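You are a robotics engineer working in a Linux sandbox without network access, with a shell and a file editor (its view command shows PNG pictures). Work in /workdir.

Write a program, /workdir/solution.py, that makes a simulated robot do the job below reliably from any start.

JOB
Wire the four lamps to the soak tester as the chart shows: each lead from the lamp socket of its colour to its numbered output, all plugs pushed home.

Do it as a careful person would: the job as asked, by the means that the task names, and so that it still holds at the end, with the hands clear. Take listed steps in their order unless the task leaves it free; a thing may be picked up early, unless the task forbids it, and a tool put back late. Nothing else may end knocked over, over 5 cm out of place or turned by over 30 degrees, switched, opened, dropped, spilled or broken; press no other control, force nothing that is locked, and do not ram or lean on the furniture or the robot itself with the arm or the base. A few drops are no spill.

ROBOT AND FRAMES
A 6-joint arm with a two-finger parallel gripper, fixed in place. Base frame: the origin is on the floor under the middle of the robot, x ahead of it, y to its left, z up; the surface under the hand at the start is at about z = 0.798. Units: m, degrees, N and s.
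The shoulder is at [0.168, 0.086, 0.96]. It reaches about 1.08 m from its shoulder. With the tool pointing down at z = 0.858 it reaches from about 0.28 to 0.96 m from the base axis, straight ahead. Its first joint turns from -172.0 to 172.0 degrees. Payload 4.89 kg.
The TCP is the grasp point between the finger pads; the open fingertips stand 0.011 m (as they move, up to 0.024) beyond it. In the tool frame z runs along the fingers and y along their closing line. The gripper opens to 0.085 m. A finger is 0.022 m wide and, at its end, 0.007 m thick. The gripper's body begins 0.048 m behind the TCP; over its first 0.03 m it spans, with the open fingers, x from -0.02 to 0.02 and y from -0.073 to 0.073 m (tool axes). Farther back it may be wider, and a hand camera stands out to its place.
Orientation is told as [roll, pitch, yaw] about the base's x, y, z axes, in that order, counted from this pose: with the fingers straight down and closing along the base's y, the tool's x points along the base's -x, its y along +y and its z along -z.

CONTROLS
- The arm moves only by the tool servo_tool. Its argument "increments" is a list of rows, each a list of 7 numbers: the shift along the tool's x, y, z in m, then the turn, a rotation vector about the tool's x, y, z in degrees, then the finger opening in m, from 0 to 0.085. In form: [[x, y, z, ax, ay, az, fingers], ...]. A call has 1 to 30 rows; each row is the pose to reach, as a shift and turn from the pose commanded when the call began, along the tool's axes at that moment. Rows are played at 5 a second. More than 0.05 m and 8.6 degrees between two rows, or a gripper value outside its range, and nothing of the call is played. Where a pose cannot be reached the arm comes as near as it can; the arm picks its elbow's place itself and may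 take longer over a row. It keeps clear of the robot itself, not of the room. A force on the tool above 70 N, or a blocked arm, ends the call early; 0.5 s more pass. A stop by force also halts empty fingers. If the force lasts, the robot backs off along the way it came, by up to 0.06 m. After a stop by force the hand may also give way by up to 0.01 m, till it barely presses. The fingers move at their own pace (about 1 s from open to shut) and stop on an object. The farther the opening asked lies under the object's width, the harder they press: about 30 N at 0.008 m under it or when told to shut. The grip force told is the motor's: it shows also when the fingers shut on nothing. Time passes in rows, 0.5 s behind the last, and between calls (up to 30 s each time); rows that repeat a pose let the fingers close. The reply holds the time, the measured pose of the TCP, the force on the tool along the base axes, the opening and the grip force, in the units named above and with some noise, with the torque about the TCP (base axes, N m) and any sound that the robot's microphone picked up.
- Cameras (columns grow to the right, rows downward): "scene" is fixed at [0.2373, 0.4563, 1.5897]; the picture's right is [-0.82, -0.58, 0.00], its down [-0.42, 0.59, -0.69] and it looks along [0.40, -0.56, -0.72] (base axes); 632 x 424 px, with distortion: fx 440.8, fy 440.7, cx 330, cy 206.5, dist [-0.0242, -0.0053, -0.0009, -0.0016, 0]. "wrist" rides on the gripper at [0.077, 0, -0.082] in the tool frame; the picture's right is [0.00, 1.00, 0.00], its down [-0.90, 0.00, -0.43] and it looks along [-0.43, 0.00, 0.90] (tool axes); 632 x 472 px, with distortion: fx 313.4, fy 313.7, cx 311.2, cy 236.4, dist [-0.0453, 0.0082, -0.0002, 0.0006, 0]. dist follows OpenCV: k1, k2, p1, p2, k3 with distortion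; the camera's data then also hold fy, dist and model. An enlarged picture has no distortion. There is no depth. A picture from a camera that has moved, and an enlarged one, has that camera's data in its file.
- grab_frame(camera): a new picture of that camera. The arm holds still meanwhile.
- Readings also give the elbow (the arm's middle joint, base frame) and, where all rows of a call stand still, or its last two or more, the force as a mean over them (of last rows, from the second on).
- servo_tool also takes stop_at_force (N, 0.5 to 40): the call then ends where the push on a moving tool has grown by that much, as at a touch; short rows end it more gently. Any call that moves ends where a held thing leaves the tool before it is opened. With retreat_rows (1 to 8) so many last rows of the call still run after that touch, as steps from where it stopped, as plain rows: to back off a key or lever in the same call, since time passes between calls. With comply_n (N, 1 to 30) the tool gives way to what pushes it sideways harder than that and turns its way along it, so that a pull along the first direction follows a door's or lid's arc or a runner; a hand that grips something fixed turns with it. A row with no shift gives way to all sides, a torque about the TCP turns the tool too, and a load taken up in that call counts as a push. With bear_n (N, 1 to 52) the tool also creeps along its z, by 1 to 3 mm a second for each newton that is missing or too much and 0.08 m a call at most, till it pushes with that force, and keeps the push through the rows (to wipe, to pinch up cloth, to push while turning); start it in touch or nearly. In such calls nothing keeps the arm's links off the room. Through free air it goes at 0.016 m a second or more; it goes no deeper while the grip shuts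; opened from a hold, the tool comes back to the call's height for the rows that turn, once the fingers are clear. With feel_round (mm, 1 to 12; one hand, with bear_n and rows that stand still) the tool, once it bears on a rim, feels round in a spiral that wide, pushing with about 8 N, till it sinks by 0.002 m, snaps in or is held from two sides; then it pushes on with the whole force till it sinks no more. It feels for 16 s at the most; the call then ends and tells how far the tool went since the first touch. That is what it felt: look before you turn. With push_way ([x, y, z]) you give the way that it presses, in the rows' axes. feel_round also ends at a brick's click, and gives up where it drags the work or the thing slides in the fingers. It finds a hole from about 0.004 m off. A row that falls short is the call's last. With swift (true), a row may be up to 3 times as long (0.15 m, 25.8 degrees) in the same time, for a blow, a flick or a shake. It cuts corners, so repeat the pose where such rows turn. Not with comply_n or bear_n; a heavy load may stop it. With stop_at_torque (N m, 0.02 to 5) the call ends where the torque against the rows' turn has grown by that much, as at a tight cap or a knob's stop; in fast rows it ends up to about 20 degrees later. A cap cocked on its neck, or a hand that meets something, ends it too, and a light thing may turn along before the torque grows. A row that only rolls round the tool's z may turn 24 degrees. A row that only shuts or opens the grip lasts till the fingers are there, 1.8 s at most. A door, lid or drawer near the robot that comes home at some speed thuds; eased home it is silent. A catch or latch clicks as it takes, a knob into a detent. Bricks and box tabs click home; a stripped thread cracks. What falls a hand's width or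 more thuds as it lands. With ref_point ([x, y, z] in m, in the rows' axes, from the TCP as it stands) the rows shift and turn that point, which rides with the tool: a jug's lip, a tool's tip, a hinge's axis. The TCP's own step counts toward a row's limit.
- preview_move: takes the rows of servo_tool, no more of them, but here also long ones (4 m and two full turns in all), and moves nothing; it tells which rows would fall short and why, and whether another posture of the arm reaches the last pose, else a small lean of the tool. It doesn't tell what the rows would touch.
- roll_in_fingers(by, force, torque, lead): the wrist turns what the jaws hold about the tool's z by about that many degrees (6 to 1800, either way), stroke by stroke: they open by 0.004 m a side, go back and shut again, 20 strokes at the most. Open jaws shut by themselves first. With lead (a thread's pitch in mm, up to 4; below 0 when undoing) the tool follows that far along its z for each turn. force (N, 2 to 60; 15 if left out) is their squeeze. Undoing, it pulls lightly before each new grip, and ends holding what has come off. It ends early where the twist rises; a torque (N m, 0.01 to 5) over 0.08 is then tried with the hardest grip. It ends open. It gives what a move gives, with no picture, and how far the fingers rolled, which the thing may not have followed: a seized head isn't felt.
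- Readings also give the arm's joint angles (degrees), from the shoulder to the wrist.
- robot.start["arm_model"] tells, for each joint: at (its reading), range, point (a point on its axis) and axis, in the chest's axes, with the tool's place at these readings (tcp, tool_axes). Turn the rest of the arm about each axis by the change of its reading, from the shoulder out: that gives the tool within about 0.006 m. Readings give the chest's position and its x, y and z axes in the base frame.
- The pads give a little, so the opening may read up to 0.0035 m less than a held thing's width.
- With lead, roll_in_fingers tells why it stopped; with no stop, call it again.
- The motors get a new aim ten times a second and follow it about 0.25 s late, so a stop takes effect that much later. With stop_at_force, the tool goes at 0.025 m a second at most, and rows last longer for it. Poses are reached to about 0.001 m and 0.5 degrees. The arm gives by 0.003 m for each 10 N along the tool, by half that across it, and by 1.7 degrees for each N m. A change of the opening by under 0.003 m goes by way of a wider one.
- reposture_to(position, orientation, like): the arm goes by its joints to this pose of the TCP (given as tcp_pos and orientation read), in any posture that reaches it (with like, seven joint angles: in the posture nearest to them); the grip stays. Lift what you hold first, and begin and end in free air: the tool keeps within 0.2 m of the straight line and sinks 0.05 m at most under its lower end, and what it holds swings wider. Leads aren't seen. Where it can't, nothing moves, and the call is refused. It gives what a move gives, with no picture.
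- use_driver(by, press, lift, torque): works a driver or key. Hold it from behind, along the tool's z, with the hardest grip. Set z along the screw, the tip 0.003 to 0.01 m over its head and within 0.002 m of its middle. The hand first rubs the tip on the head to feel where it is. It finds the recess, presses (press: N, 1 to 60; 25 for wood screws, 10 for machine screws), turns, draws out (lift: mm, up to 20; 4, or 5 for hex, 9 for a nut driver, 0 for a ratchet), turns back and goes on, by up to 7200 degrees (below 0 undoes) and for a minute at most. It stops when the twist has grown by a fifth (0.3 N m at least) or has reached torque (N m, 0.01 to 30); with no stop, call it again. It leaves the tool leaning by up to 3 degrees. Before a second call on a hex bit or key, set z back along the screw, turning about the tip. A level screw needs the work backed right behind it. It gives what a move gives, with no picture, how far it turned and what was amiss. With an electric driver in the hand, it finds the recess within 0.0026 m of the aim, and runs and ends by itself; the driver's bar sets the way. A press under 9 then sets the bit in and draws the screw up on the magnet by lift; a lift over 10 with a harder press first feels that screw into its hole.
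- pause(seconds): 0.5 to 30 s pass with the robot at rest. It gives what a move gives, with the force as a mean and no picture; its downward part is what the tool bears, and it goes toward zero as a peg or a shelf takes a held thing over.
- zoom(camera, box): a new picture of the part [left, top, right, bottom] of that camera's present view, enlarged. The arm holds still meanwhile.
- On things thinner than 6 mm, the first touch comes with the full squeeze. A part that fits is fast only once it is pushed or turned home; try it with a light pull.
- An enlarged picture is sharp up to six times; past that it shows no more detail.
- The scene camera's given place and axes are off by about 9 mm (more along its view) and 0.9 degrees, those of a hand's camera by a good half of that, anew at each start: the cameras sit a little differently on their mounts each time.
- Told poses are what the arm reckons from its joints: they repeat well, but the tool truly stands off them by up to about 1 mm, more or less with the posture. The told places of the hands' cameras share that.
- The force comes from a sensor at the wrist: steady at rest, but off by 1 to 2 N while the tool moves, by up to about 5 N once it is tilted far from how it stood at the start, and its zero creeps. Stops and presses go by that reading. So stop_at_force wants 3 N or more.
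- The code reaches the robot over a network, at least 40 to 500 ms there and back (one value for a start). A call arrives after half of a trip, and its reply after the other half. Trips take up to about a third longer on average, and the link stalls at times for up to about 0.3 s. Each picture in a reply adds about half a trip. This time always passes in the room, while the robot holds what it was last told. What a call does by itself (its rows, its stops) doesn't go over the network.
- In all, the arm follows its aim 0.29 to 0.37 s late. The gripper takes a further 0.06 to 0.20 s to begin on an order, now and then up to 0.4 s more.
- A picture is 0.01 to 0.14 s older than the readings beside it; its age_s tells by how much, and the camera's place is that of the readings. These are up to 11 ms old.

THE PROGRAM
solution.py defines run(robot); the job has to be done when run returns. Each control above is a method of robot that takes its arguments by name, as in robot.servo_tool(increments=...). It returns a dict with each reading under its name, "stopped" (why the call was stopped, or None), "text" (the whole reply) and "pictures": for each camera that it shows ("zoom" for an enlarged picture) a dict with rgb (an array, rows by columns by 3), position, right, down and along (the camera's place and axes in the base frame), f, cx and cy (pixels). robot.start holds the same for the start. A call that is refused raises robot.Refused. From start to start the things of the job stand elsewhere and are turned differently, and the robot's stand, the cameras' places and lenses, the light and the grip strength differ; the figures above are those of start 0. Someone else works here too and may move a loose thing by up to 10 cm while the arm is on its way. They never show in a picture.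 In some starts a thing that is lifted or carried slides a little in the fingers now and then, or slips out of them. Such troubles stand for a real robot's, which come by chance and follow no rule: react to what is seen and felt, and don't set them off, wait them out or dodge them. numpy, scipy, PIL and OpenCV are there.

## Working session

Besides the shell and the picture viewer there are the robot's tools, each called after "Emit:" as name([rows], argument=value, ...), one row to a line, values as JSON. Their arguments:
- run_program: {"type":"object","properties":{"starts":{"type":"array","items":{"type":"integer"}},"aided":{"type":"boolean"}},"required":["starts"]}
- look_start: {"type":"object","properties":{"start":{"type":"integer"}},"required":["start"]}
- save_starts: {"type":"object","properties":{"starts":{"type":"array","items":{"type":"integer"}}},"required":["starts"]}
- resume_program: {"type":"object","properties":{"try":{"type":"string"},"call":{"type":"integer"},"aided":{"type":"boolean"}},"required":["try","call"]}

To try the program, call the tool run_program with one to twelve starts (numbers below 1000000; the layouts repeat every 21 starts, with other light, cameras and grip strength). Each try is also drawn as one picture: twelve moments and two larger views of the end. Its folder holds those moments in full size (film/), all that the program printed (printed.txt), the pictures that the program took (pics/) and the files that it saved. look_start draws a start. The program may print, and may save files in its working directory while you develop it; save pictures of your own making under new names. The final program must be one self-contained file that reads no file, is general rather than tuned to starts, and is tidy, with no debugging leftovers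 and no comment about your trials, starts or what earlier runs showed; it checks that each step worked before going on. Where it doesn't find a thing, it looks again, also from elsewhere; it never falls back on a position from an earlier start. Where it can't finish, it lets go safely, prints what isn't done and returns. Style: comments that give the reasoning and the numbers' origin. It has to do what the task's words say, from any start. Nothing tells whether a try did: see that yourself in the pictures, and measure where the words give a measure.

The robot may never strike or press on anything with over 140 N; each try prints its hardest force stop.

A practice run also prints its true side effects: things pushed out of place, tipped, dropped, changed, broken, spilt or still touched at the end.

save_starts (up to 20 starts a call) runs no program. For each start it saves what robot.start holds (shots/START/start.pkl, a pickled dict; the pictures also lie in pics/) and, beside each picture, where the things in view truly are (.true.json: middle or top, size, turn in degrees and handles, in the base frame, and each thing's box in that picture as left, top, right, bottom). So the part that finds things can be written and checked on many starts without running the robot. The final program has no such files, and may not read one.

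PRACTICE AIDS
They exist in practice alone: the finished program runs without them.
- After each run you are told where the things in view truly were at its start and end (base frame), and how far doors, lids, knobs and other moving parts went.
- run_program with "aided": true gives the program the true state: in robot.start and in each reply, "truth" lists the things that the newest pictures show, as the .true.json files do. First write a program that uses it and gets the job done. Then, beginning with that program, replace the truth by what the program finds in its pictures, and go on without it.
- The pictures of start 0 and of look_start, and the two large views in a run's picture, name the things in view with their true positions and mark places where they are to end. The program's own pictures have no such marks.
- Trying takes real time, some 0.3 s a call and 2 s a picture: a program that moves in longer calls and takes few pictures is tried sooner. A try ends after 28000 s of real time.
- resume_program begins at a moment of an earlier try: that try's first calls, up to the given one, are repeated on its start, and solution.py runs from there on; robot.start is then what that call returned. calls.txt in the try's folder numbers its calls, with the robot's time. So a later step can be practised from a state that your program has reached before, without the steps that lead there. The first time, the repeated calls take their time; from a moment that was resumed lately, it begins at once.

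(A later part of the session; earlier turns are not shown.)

View /workdir/tmp/m_scene_0.png

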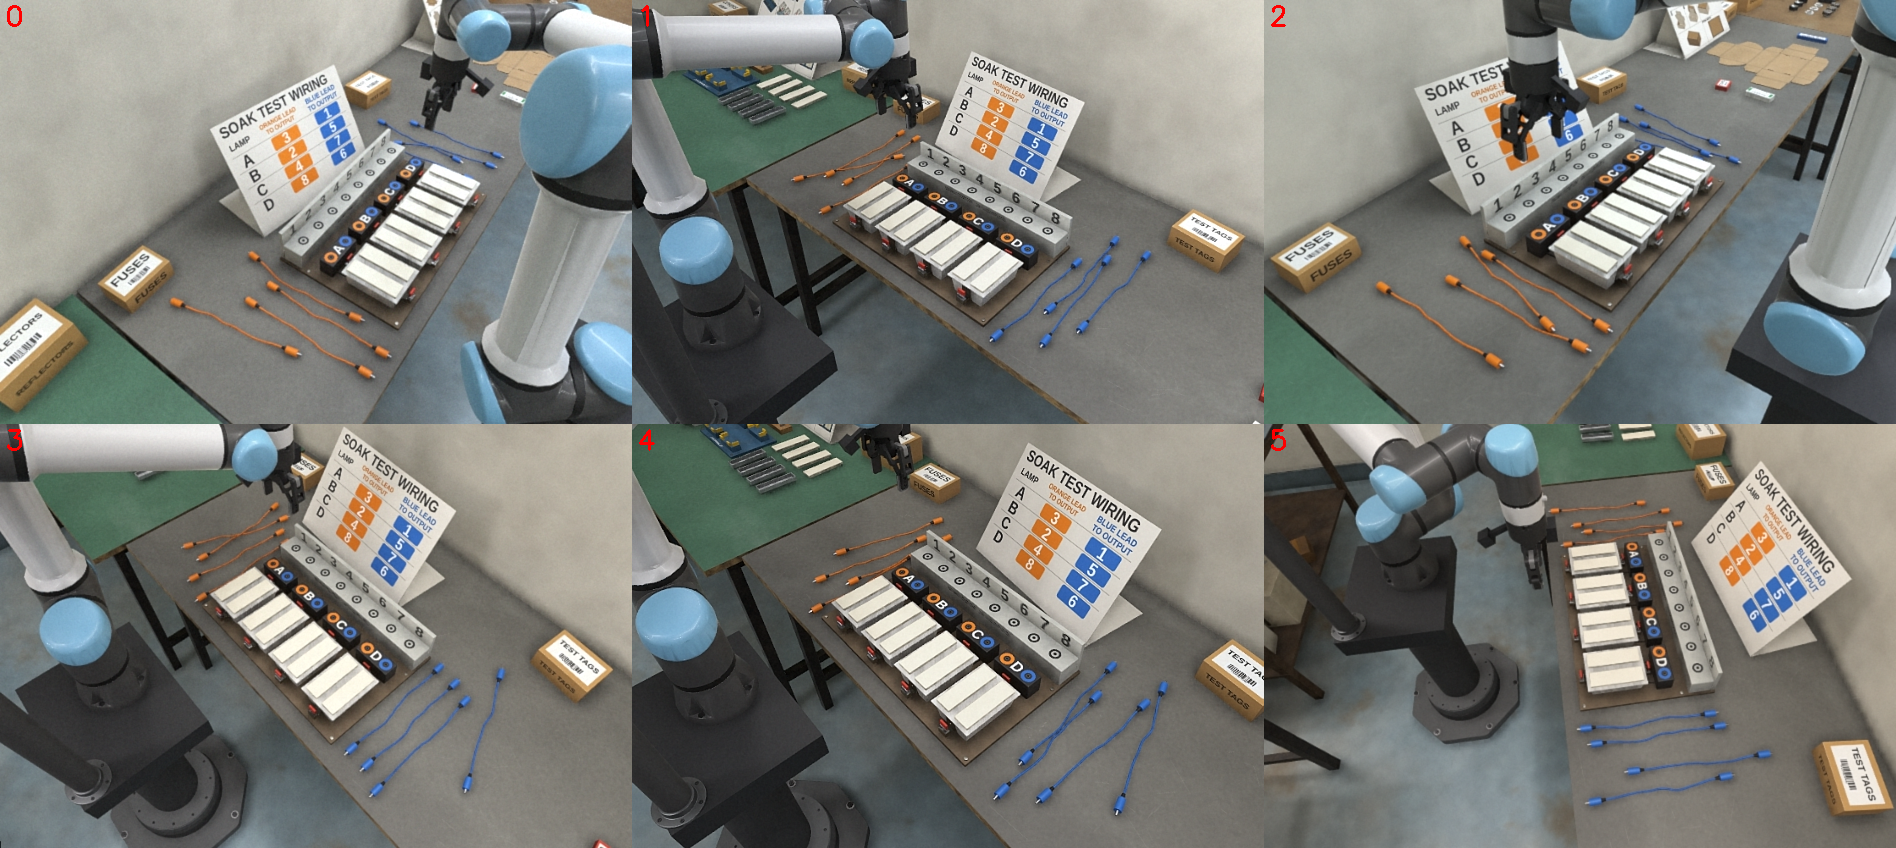

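View /workdir/tmp/m_wrist_0.png

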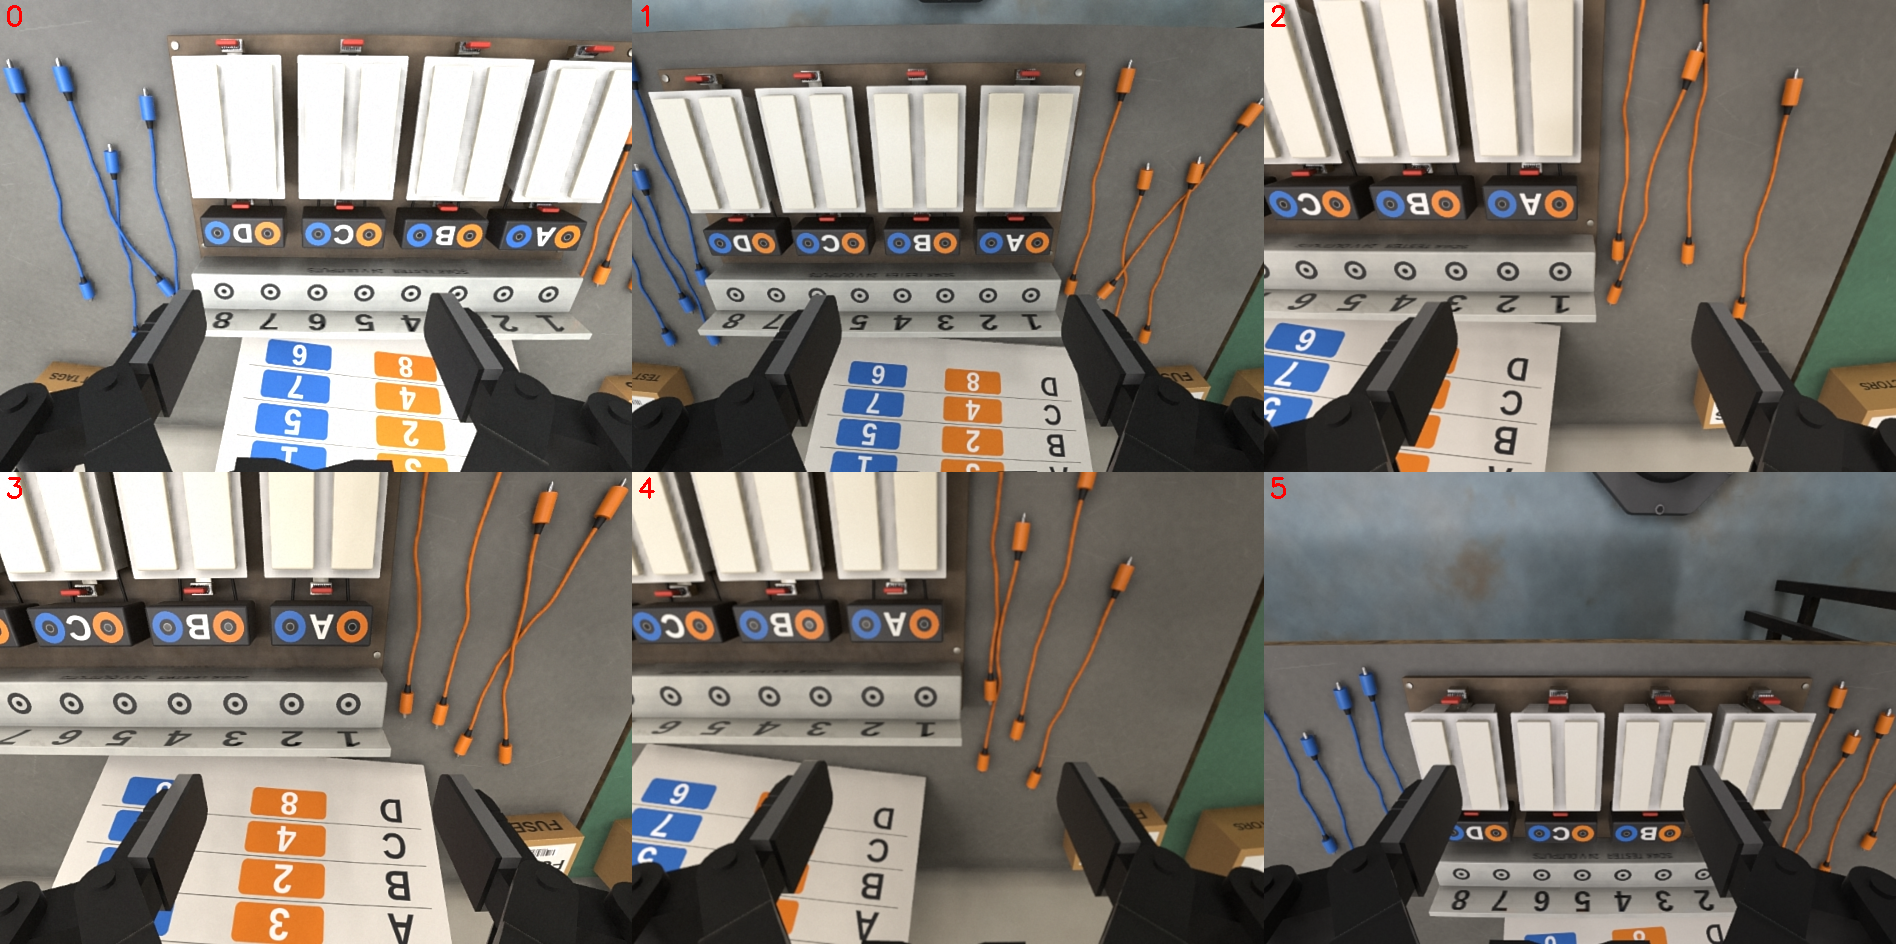

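View /workdir/tmp/m_scene_6.png

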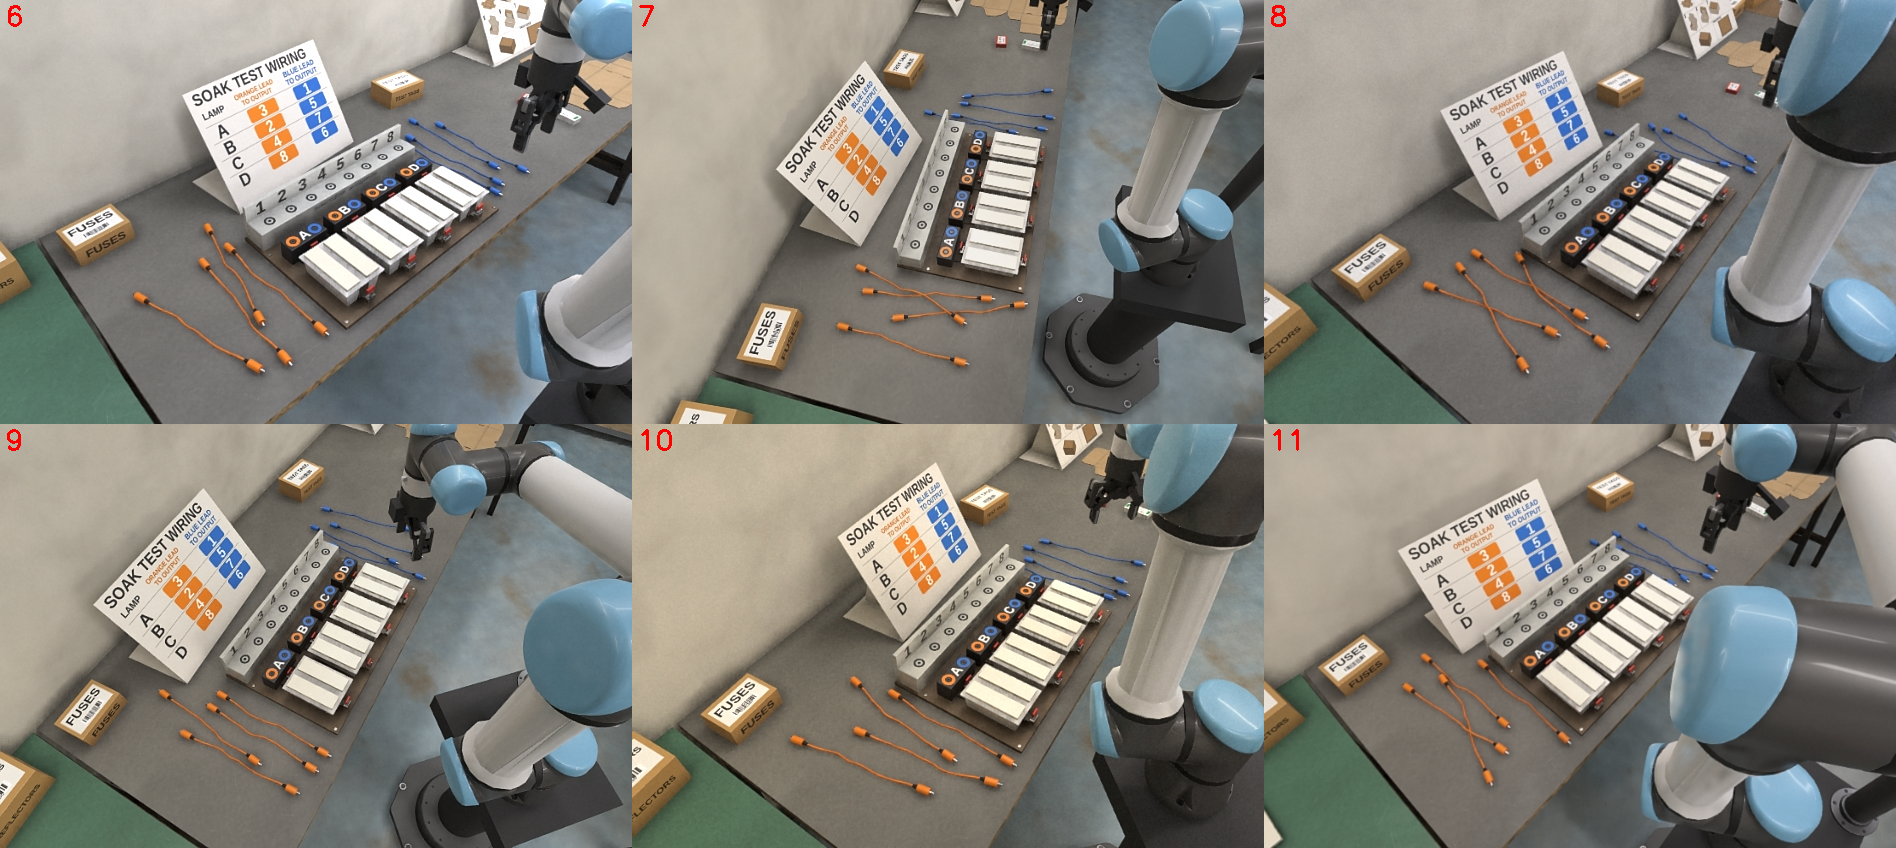

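View /workdir/tmp/m_wrist_6.png

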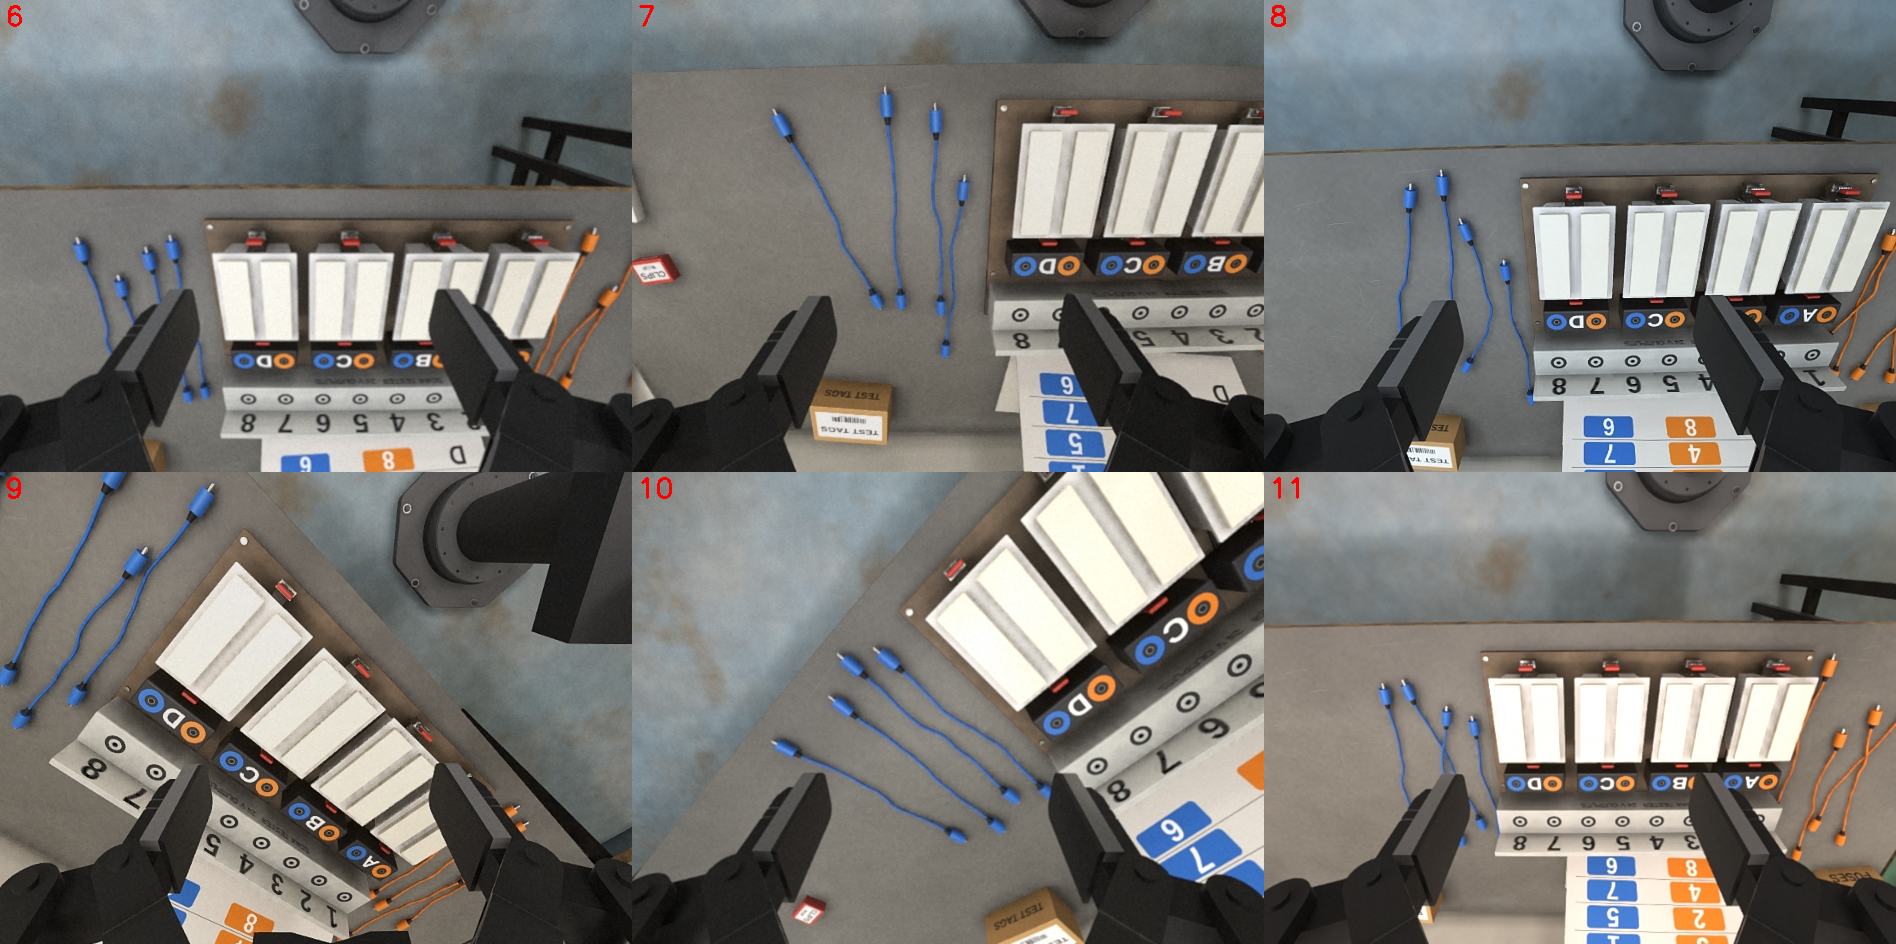

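View /workdir/tmp/m_scene_12.png

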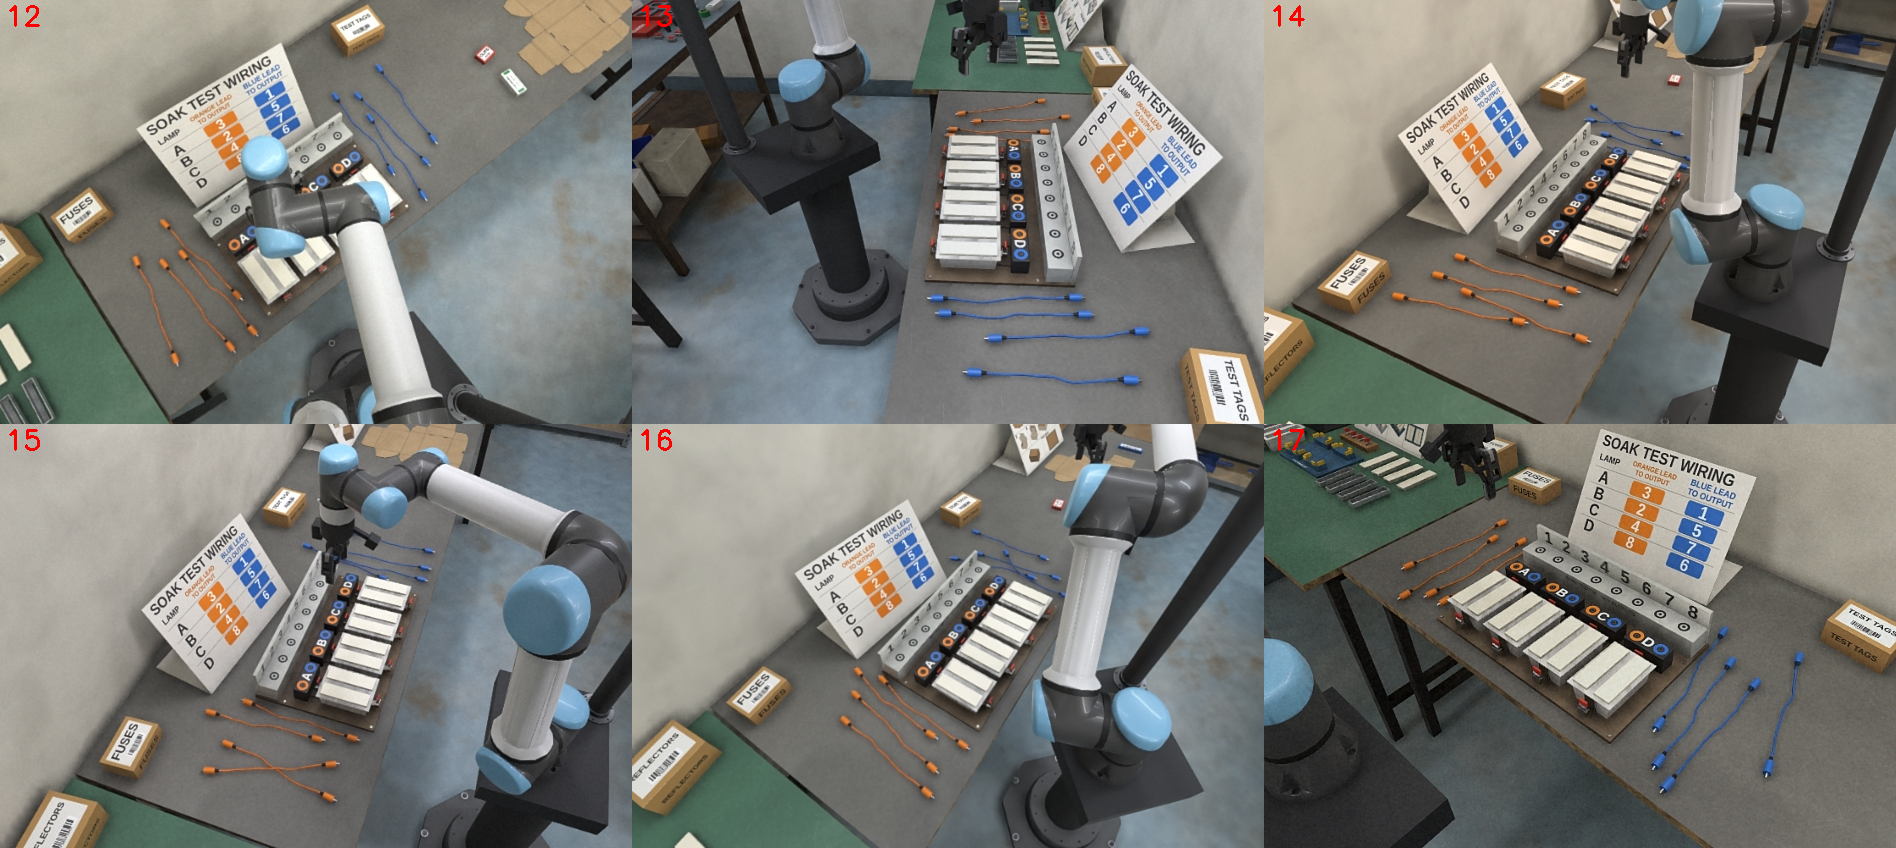

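View /workdir/tmp/m_wrist_12.png

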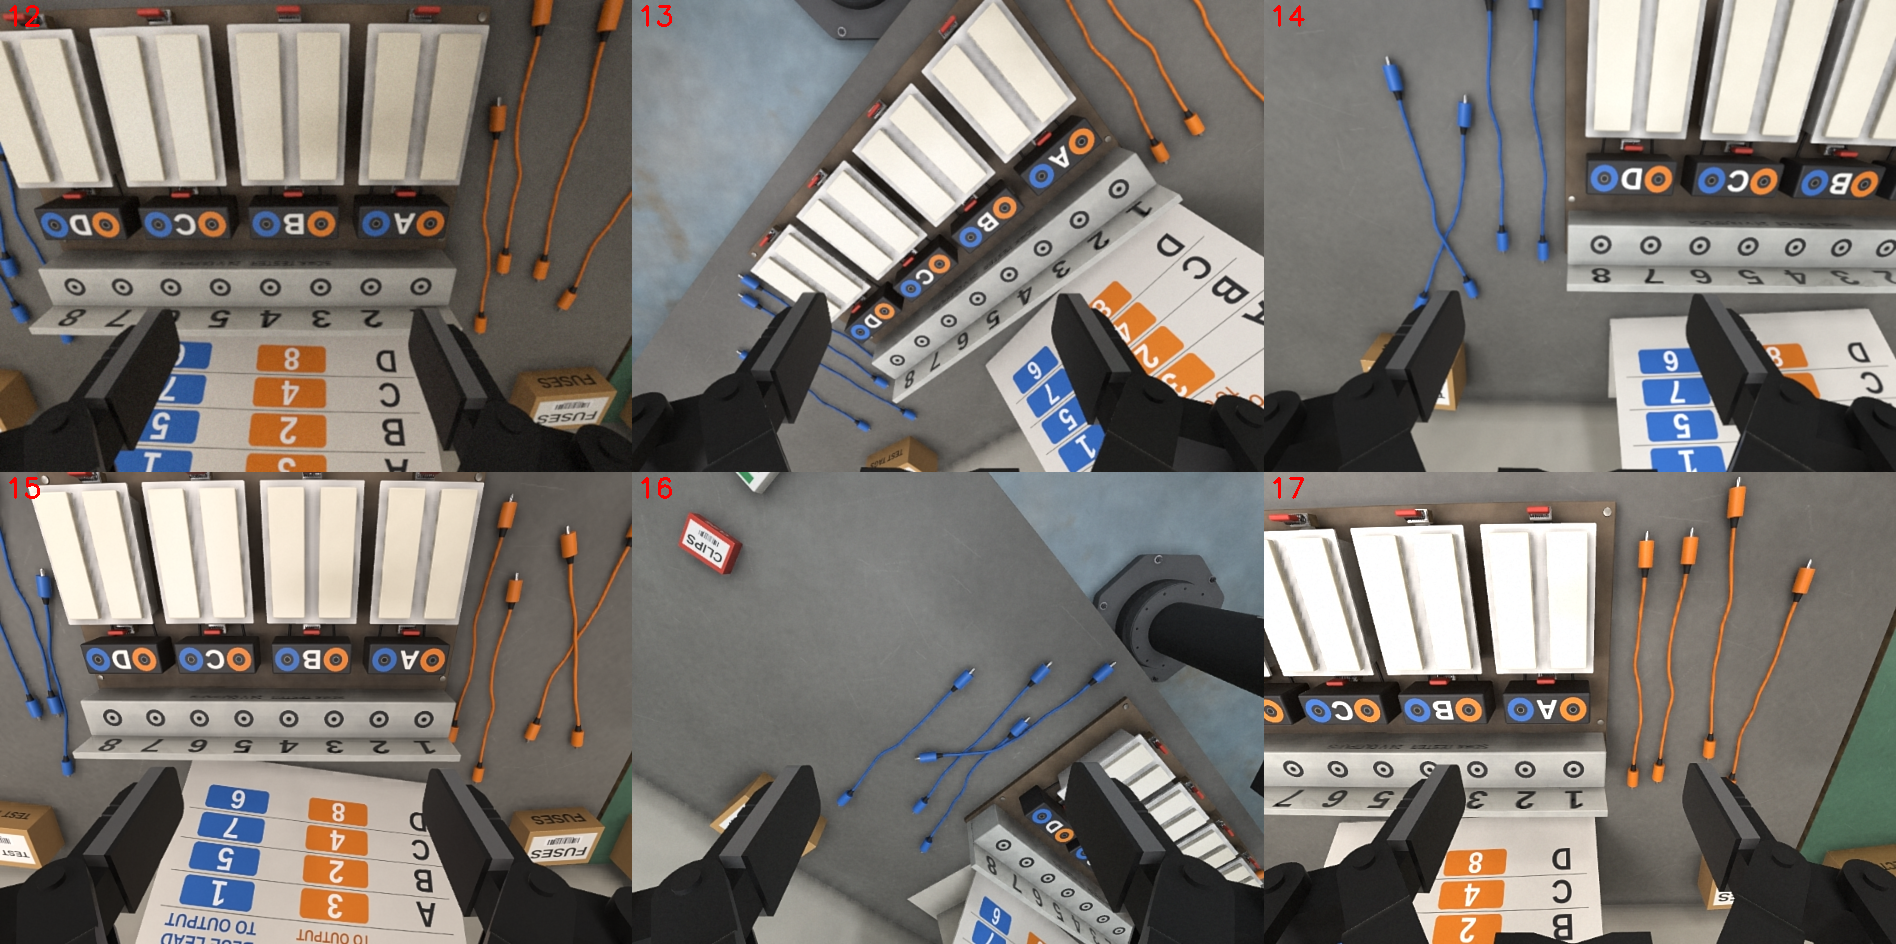

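```bash
cd /workdir; mkdir -p dev; cat > dev/base.py <<'E'
import time, pickle
import numpy as np, cv2
from scipy.spatial.transform import Rotation as Rot
np.set_printoptions(precision=4, suppress=True, linewidth=160)
R0 = np.diag([-1.0, 1.0, -1.0])
def rot_of(rpy): return Rot.from_euler('xyz', rpy, degrees=True).as_matrix() @ R0
def rpy_of(R): return Rot.from_matrix(R @ R0).as_euler('xyz', degrees=True)
def rv(v): return Rot.from_rotvec(np.asarray(v, float), degrees=True).as_matrix()
def unit(v): v = np.asarray(v, float); return v / np.linalg.norm(v)
class Arm:
    def __init__(s, robot):
        s.r = robot; s.last = robot.start; s.sync(); s.w = s.last['width']; s.w=min(max(s.w,0),0.085); s.n = 0; s.log=[]
    def sync(s):
        s.p = np.array(s.last['tcp_pos']); s.R = rot_of(s.last['orientation'])
    def rows(s, poses, **kw):
        rows = []
        for p, R, w in poses:
            rows.append([*map(float, s.R.T @ (p - s.p)), *map(float, Rot.from_matrix(s.R.T @ R).as_rotvec(degrees=True)), float(w)])
        s.last = s.r.servo_tool(increments=rows, **kw)
        s.p, s.R, s.w = poses[-1]
        if s.last['stopped']:
            print('STOP', s.last['stopped']); s.sync()
        return s.last
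    def go(s, p=None, R=None, w=None, step=0.04, dang=8.0, hold=0, **kw):
        p = s.p if p is None else np.asarray(p, float); R = s.R if R is None else R; w = s.w if w is None else w
        d = Rot.from_matrix(s.R.T @ R).as_rotvec(degrees=True)
        n = int(max(1, np.ceil(np.linalg.norm(p - s.p) / step), np.ceil(np.linalg.norm(d) / dang)))
        poses = [(s.p + (p - s.p) * k / n, s.R @ rv(d * k / n), w) for k in range(1, n + 1)]
        poses += [poses[-1]] * hold
        for i in range(0, len(poses), 20):
            r = s.rows(poses[i:i + 20], **kw)
            if r['stopped']: break
        return r
    def pic(s, cam='wrist', box=None, name=None):
        r = s.r.grab_frame(camera=cam) if box is None else s.r.zoom(camera=cam, box=[int(b) for b in box])
        P = r['pictures'][cam if box is None else 'zoom']
        P = dict(P); P['tcp'] = r.get('tcp_pos'); P['ori'] = r.get('orientation'); P['truth'] = r.get('truth')
        s.n += 1
        pickle.dump(P, open(f'p{s.n:02d}_{name or cam}.pkl', 'wb'))
        return P
    def show(s, tag=''):
        r = s.last
        print(tag, 't', r['time_s'], 'pos', r['tcp_pos'], 'ori', r['orientation'], 'F', r['contact_force'], 'M', r['moment'], 'w', r['width'], r['finger_force'], 'q', r['joint angles'], 'err', (np.array(r['tcp_pos']) - s.p) * 1000)
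def proj(P, X):
    X = np.atleast_2d(X) - P['position']
    x = X @ P['right'] / (X @ P['along']); y = X @ P['down'] / (X @ P['along'])
    if P.get('dist') is not None:
        k1, k2, p1, p2, k3 = P['dist']; r2 = x * x + y * y; g = 1 + k1 * r2 + k2 * r2**2 + k3 * r2**3
        x, y = x * g + 2 * p1 * x * y + p2 * (r2 + 2 * x * x), y * g + p1 * (r2 + 2 * y * y) + 2 * p2 * x * y
    return np.c_[P['f'] * x + P['cx'], P.get('fy', P['f']) * y + P['cy']]
def rays(P, uv):
    uv = np.atleast_2d(uv).astype(float)
    K = np.array([[P['f'], 0, P['cx']], [0, P.get('fy', P['f']), P['cy']], [0, 0, 1]])
    n = cv2.undistortPoints(uv.reshape(-1, 1, 2), K, np.array(P.get('dist', np.zeros(5)), float)).reshape(-1, 2)
    return n[:, :1] * P['right'] + n[:, 1:] * P['down'] + P['along']
def onz(P, uv, z):
    d = rays(P, uv); return P['position'] + d * ((z - P['position'][2]) / d[:, 2:])
def box_at(P, X, half):
    u, v = proj(P, X)[0]; h, w = P['rgb'].shape[:2]
    hv = half * h / w
    u = np.clip(u, half, w - half); v = np.clip(v, hv, h - hv)
    return [u - half, v - hv, u + half, v + hv]
E
cat > dev/e1.py <<'E'
def run(robot):
    a = Arm(robot)
    print(robot.start['truth'])
    t0=time.time()
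    S = a.pic('scene')
    r = robot.zoom(camera='scene', box=[370,10,530,130]); print(r['text'], {k:v for k,v in r['pictures']['zoom'].items() if k!='rgb'}, r['pictures']['zoom']['rgb'].shape, r.keys())
    Rdown = rv([0,25.5,0]) @ R0   # camera looks straight down
    r=a.go([0.60,-0.27,1.08], Rdown); a.show('top'); print(r['text'], r['pictures'].keys(), time.time()-t0)
    P = a.pic(name='top')
    a.pic(box=box_at(P,[0.65,-0.2,0.78],80), name='topzoom')
    a.go([0.60,-0.27,0.93], Rdown); a.show('top2')
    P = a.pic(name='top2')
    a.pic(box=box_at(P,[0.63,-0.25,0.78],53), name='sock')
    a.pic(box=box_at(P,[0.71,-0.25,0.78],53), name='sock2')
    a.go([0.60,0.05,0.95], rot_of([0,0,0])); a.show()
    a.pic('scene'); 
    a.pic('scene', box=box_at(S,a.p+[0,0,0.06],90), name='hand')
    a.go([0.52,0.0,0.82], rot_of([0,0,0])); a.show()
    P = a.pic(name='plug')
    a.pic(box=box_at(P,[0.477,0.023,0.747],70), name='plugz')
    a.go([0.55,0.05,0.86], rot_of([0,0,0])); a.show()
    a.go([0.55,0.05,0.86], rv([0,0,-90])@rv([0,-35,0])@R0); a.show()
    P = a.pic(name='side')
    a.pic('scene', box=box_at(S,a.p+[0,0,0.06],90), name='hand2')
    print(time.time()-t0)
E
cat dev/base.py dev/e1.py > solution.py
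```

```text
(no output)
```

Emit:
run_program(starts=[0], aided=true)

```text
start 0: the program ran to its end; ended at 17 s after 19 calls; force stops 0; side effects: none; picture: runs/003_start0/film.png
truly, at the start (base frame, m): orange test lead middle [0.624, 0.036, 0.743]; orange plug middle [0.477, 0.023, 0.747], turned -79.0 degrees; orange plug middle [0.77, 0.027, 0.747], turned -95.0 degrees; blue test lead middle [0.605, -0.558, 0.743]; blue plug middle [0.458, -0.551, 0.747], turned -93.0 degrees; orange test lead middle [0.532, 0.064, 0.743]; orange plug middle [0.388, 0.059, 0.747], turned -87.0 degrees; orange plug middle [0.676, 0.067, 0.747], turned -89.0 degrees; blue test lead middle [0.663, -0.628, 0.743]; blue plug middle [0.52, -0.609, 0.747], turned -97.0 degrees; blue plug middle [0.806, -0.644, 0.747], turned -95.0 degrees; orange test lead middle [0.54, 0.122, 0.743]; orange plug middle [0.394, 0.115, 0.747], turned -88.0 degrees; orange plug middle [0.687, 0.127, 0.747], turned -88.0 degrees; blue test lead middle [0.571, -0.627, 0.745]; blue plug middle [0.426, -0.644, 0.747], turned -88.0 degrees
truly, at the end (base frame, m): orange test lead middle [0.624, 0.036, 0.743]; orange plug middle [0.477, 0.023, 0.747], turned -79.0 degrees; blue test lead middle [0.605, -0.558, 0.743]; orange test lead middle [0.532, 0.064, 0.743]; orange plug middle [0.388, 0.059, 0.747], turned -87.0 degrees; orange plug middle [0.676, 0.067, 0.747], turned -89.0 degrees; blue test lead middle [0.663, -0.628, 0.743]; blue plug middle [0.52, -0.609, 0.747], turned -97.0 degrees; blue plug middle [0.806, -0.644, 0.747], turned -95.0 degrees; orange test lead middle [0.54, 0.122, 0.743]; orange plug middle [0.394, 0.115, 0.747], turned -88.0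 degrees; orange plug middle [0.687, 0.127, 0.747], turned -88.0 degrees; blue test lead middle [0.571, -0.627, 0.745]; blue plug middle [0.707, -0.576, 0.747], turned -63.0 degrees; orange test lead middle [0.682, 0.195, 0.743]; orange plug middle [0.541, 0.166, 0.747], turned -78.0 degrees
], 'yaw': -88.0, 'tilt': 90, 'foot_top_z': [0.739, 0.756]}, {'name': 'orange plug', 'centre': [0.687, 0.127, 0.747], 'size': [0.015, 0.015, 0.046], 'yaw': -88.0, 'tilt': 90, 'foot_top_z': [0.739, 0.756]}, {'name': 'blue test lead', 'centre': [0.571, -0.627, 0.745], 'corners': [[0.688, -0.586, 0.747], [0.688, -0.586, 0.747], [0.447, -0.643, 0.747], [0.447, -0.643, 0.747]], 'top_z': 0.747}, {'name': 'blue plug', 'centre': [0.426, -0.644, 0.747], 'size': [0.015, 0.015, 0.046], 'yaw': -88.0, 'tilt': 90, 'foot_top_z': [0.737, 0.758]}]
3.45 times; it has an f, cx and cy of its own {'position': array([0.2373, 0.4563, 1.5897]), 'right': array([-0.8166, -0.5773,  0.    ]), 'down': array([-0.418 ,  0.5913, -0.6897]), 'along': array([ 0.3981, -0.5632, -0.7241]), 'f': 1520.9, 'cx': -103.0, 'cy': 685.6, 'age_s': 0.04} (421, 632, 3) dict_keys(['stopped', 'text', '3.45 times; it has an f, cx and cy of its own', 'truth', 'pictures'])
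top t 2.3 pos [0.5995, -0.269, 1.0801] ori [-0.3, 25.5, 0.0] F [1.4, -0.9, 1.2] M [0.15, 0.11, -0.07] w 0.0853 0.1 q [-33.7, 28.0, 0.0, 62.0, 68.4, 104.0, -31.0] err [-0.5  1.   0.1]
time_s: 2.3
tcp_pos: [0.5995, -0.269, 1.0801]
orientation: [-0.3, 25.5, 0.0]
contact_force: [1.4, -0.9, 1.2]
moment: [0.15, 0.11, -0.07]
width: 0.0853
finger_force: 0.1
joint angles: [-33.7, 28.0, 0.0, 62.0, 68.4, 104.0, -31.0]
elbow: [0.2301, -0.105, 1.3354]
joints allow a turn about the tool's z of: [200.0, -140.0]
chest position: [0.0, 0.0001, 0.9599]
chest axes: [[1.0, 0.0001, 0.0], [-0.0001, 1.0, 0.0], [0.0, 0.0, 1.0]] dict_keys([]) 3.8999414443969727
top2 t 4.7 pos [0.5995, -0.2693, 0.9298] ori [0.0, 25.7, 0.0] F [1.7, -1.1, 1.5] M [0.16, 0.15, -0.07] w 0.0853 0.0 q [-33.7, 31.9, 0.0, 78.3, 88.4, 104.0, -31.0] err [-0.5  0.7 -0.2]
 t 8.4 pos [0.5992, 0.0509, 0.9503] ori [-0.3, 0.0, -0.1] F [0.2, 0.4, 0.3] M [-0.06, 0.04, -0.02] w 0.0853 0.0 q [-8.8, 10.8, 0.0, 107.5, 118.3, 90.3, -8.8] err [-0.8  0.9  0.3]
 t 11.0 pos [0.5191, 0.0004, 0.8203] ori [-0.1, 0.0, 0.0] F [0.3, 0.5, 0.0] M [-0.05, 0.06, 0.01] w 0.0853 0.1 q [-16.9, 13.6, 0.0, 128.9, 142.5, 90.0, -16.9] err [-0.9  0.4  0.3]
 t 12.9 pos [0.5492, 0.0503, 0.8603] ori [-0.3, 0.0, -0.1] F [0.2, 0.4, 0.3] M [-0.06, 0.04, -0.02] w 0.0853 0.1 q [-9.8, 12.5, 0.0, 121.6, 134.1, 90.3, -9.7] err [-0.8  0.3  0.3]
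 t 16.2 pos [0.5494, 0.0501, 0.8601] ori [-0.2, -35.0, -89.9] F [1.7, 0.8, 2.7] M [0.17, 0.22, -0.15] w 0.0853 0.1 q [6.3, 20.2, 0.0, 118.0, 133.7, 124.7, 97.8] err [-0.6  0.1  0.1]
22.874380588531494
```

```bash
cd /workdir; ls runs/003_start0 runs/003_start0/pics; cat runs/003_start0/calls.txt | cut -c1-200; cat > dev/mont.py <<'E'
import sys,cv2,numpy as np,pickle
def load(f):
    if f.endswith('.pkl'): return pickle.load(open(f,'rb'))['rgb'][:,:,::-1].copy()
    return cv2.imread(f)
def mont(ims,out,cols=3,labels=None,scale=1):
    if labels:
        for im,l in zip(ims,labels): cv2.putText(im,l,(5,20),0,0.6,(0,0,255),2)
    h=max(x.shape[0] for x in ims);w=max(x.shape[1] for x in ims)
    ims=[cv2.copyMakeBorder(x,0,h-x.shape[0],0,w-x.shape[1],0) for x in ims]
    while len(ims)%cols: ims.append(ims[0]*0)
    M=np.vstack([np.hstack(ims[i:i+cols]) for i in range(0,len(ims),cols)])
    if scale!=1: M=cv2.resize(M,None,fx=scale,fy=scale,interpolation=cv2.INTER_AREA)
    cv2.imwrite(out,M)
if __name__=='__main__':
    cols=int(sys.argv[1]); sc=float(sys.argv[2]); fs=sys.argv[3:]
    mont([load(f) for f in fs],'/workdir/tmp/m.png',cols,[f.split('/')[-1][:-4] for f in fs],sc)
E
cd runs/003_start0; python3 ../../dev/mont.py 3 1 p0[2-6]*.pkl p08*.pkl p09*.pkl p10*.pkl p12*.pkl
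```

```text
runs/003_start0:
calls.txt
film
film.png
p01_scene.pkl
p02_top.pkl
p03_topzoom.pkl
p04_top2.pkl
p05_sock.pkl
p06_sock2.pkl
p07_scene.pkl
p08_hand.pkl
p09_plug.pkl
p10_plugz.pkl
p11_side.pkl
p12_hand2.pkl
pics
printed.txt
solution.py

runs/003_start0/pics:
000_scene.json
000_scene.png
000_wrist.json
000_wrist.png
001_scene.json
001_scene.png
002_zoom.json
002_zoom.png
004_wrist.json
004_wrist.png
005_zoom.json
005_zoom.png
007_wrist.json
007_wrist.png
008_zoom.json
008_zoom.png
010_zoom.json
010_zoom.png
012_scene.json
012_scene.png
013_zoom.json
013_zoom.png
015_wrist.json
015_wrist.png
016_zoom.json
016_zoom.png
020_wrist.json
020_wrist.png
021_zoom.json
021_zoom.png
1 0.2 s grab_frame
2 0.5 s zoom
3 2.3 s servo_tool
4 2.5 s grab_frame
5 2.9 s zoom
6 4.7 s servo_tool
7 4.9 s grab_frame
8 5.2 s zoom
9 5.6 s zoom
10 8.4 s servo_tool
11 8.6 s grab_frame
12 9.0 s zoom
13 11.0 s servo_tool
14 11.2 s grab_frame
15 11.5 s zoom
16 12.9 s servo_tool
17 16.2 s servo_tool
18 16.4 s grab_frame
19 16.8 s zoom
```

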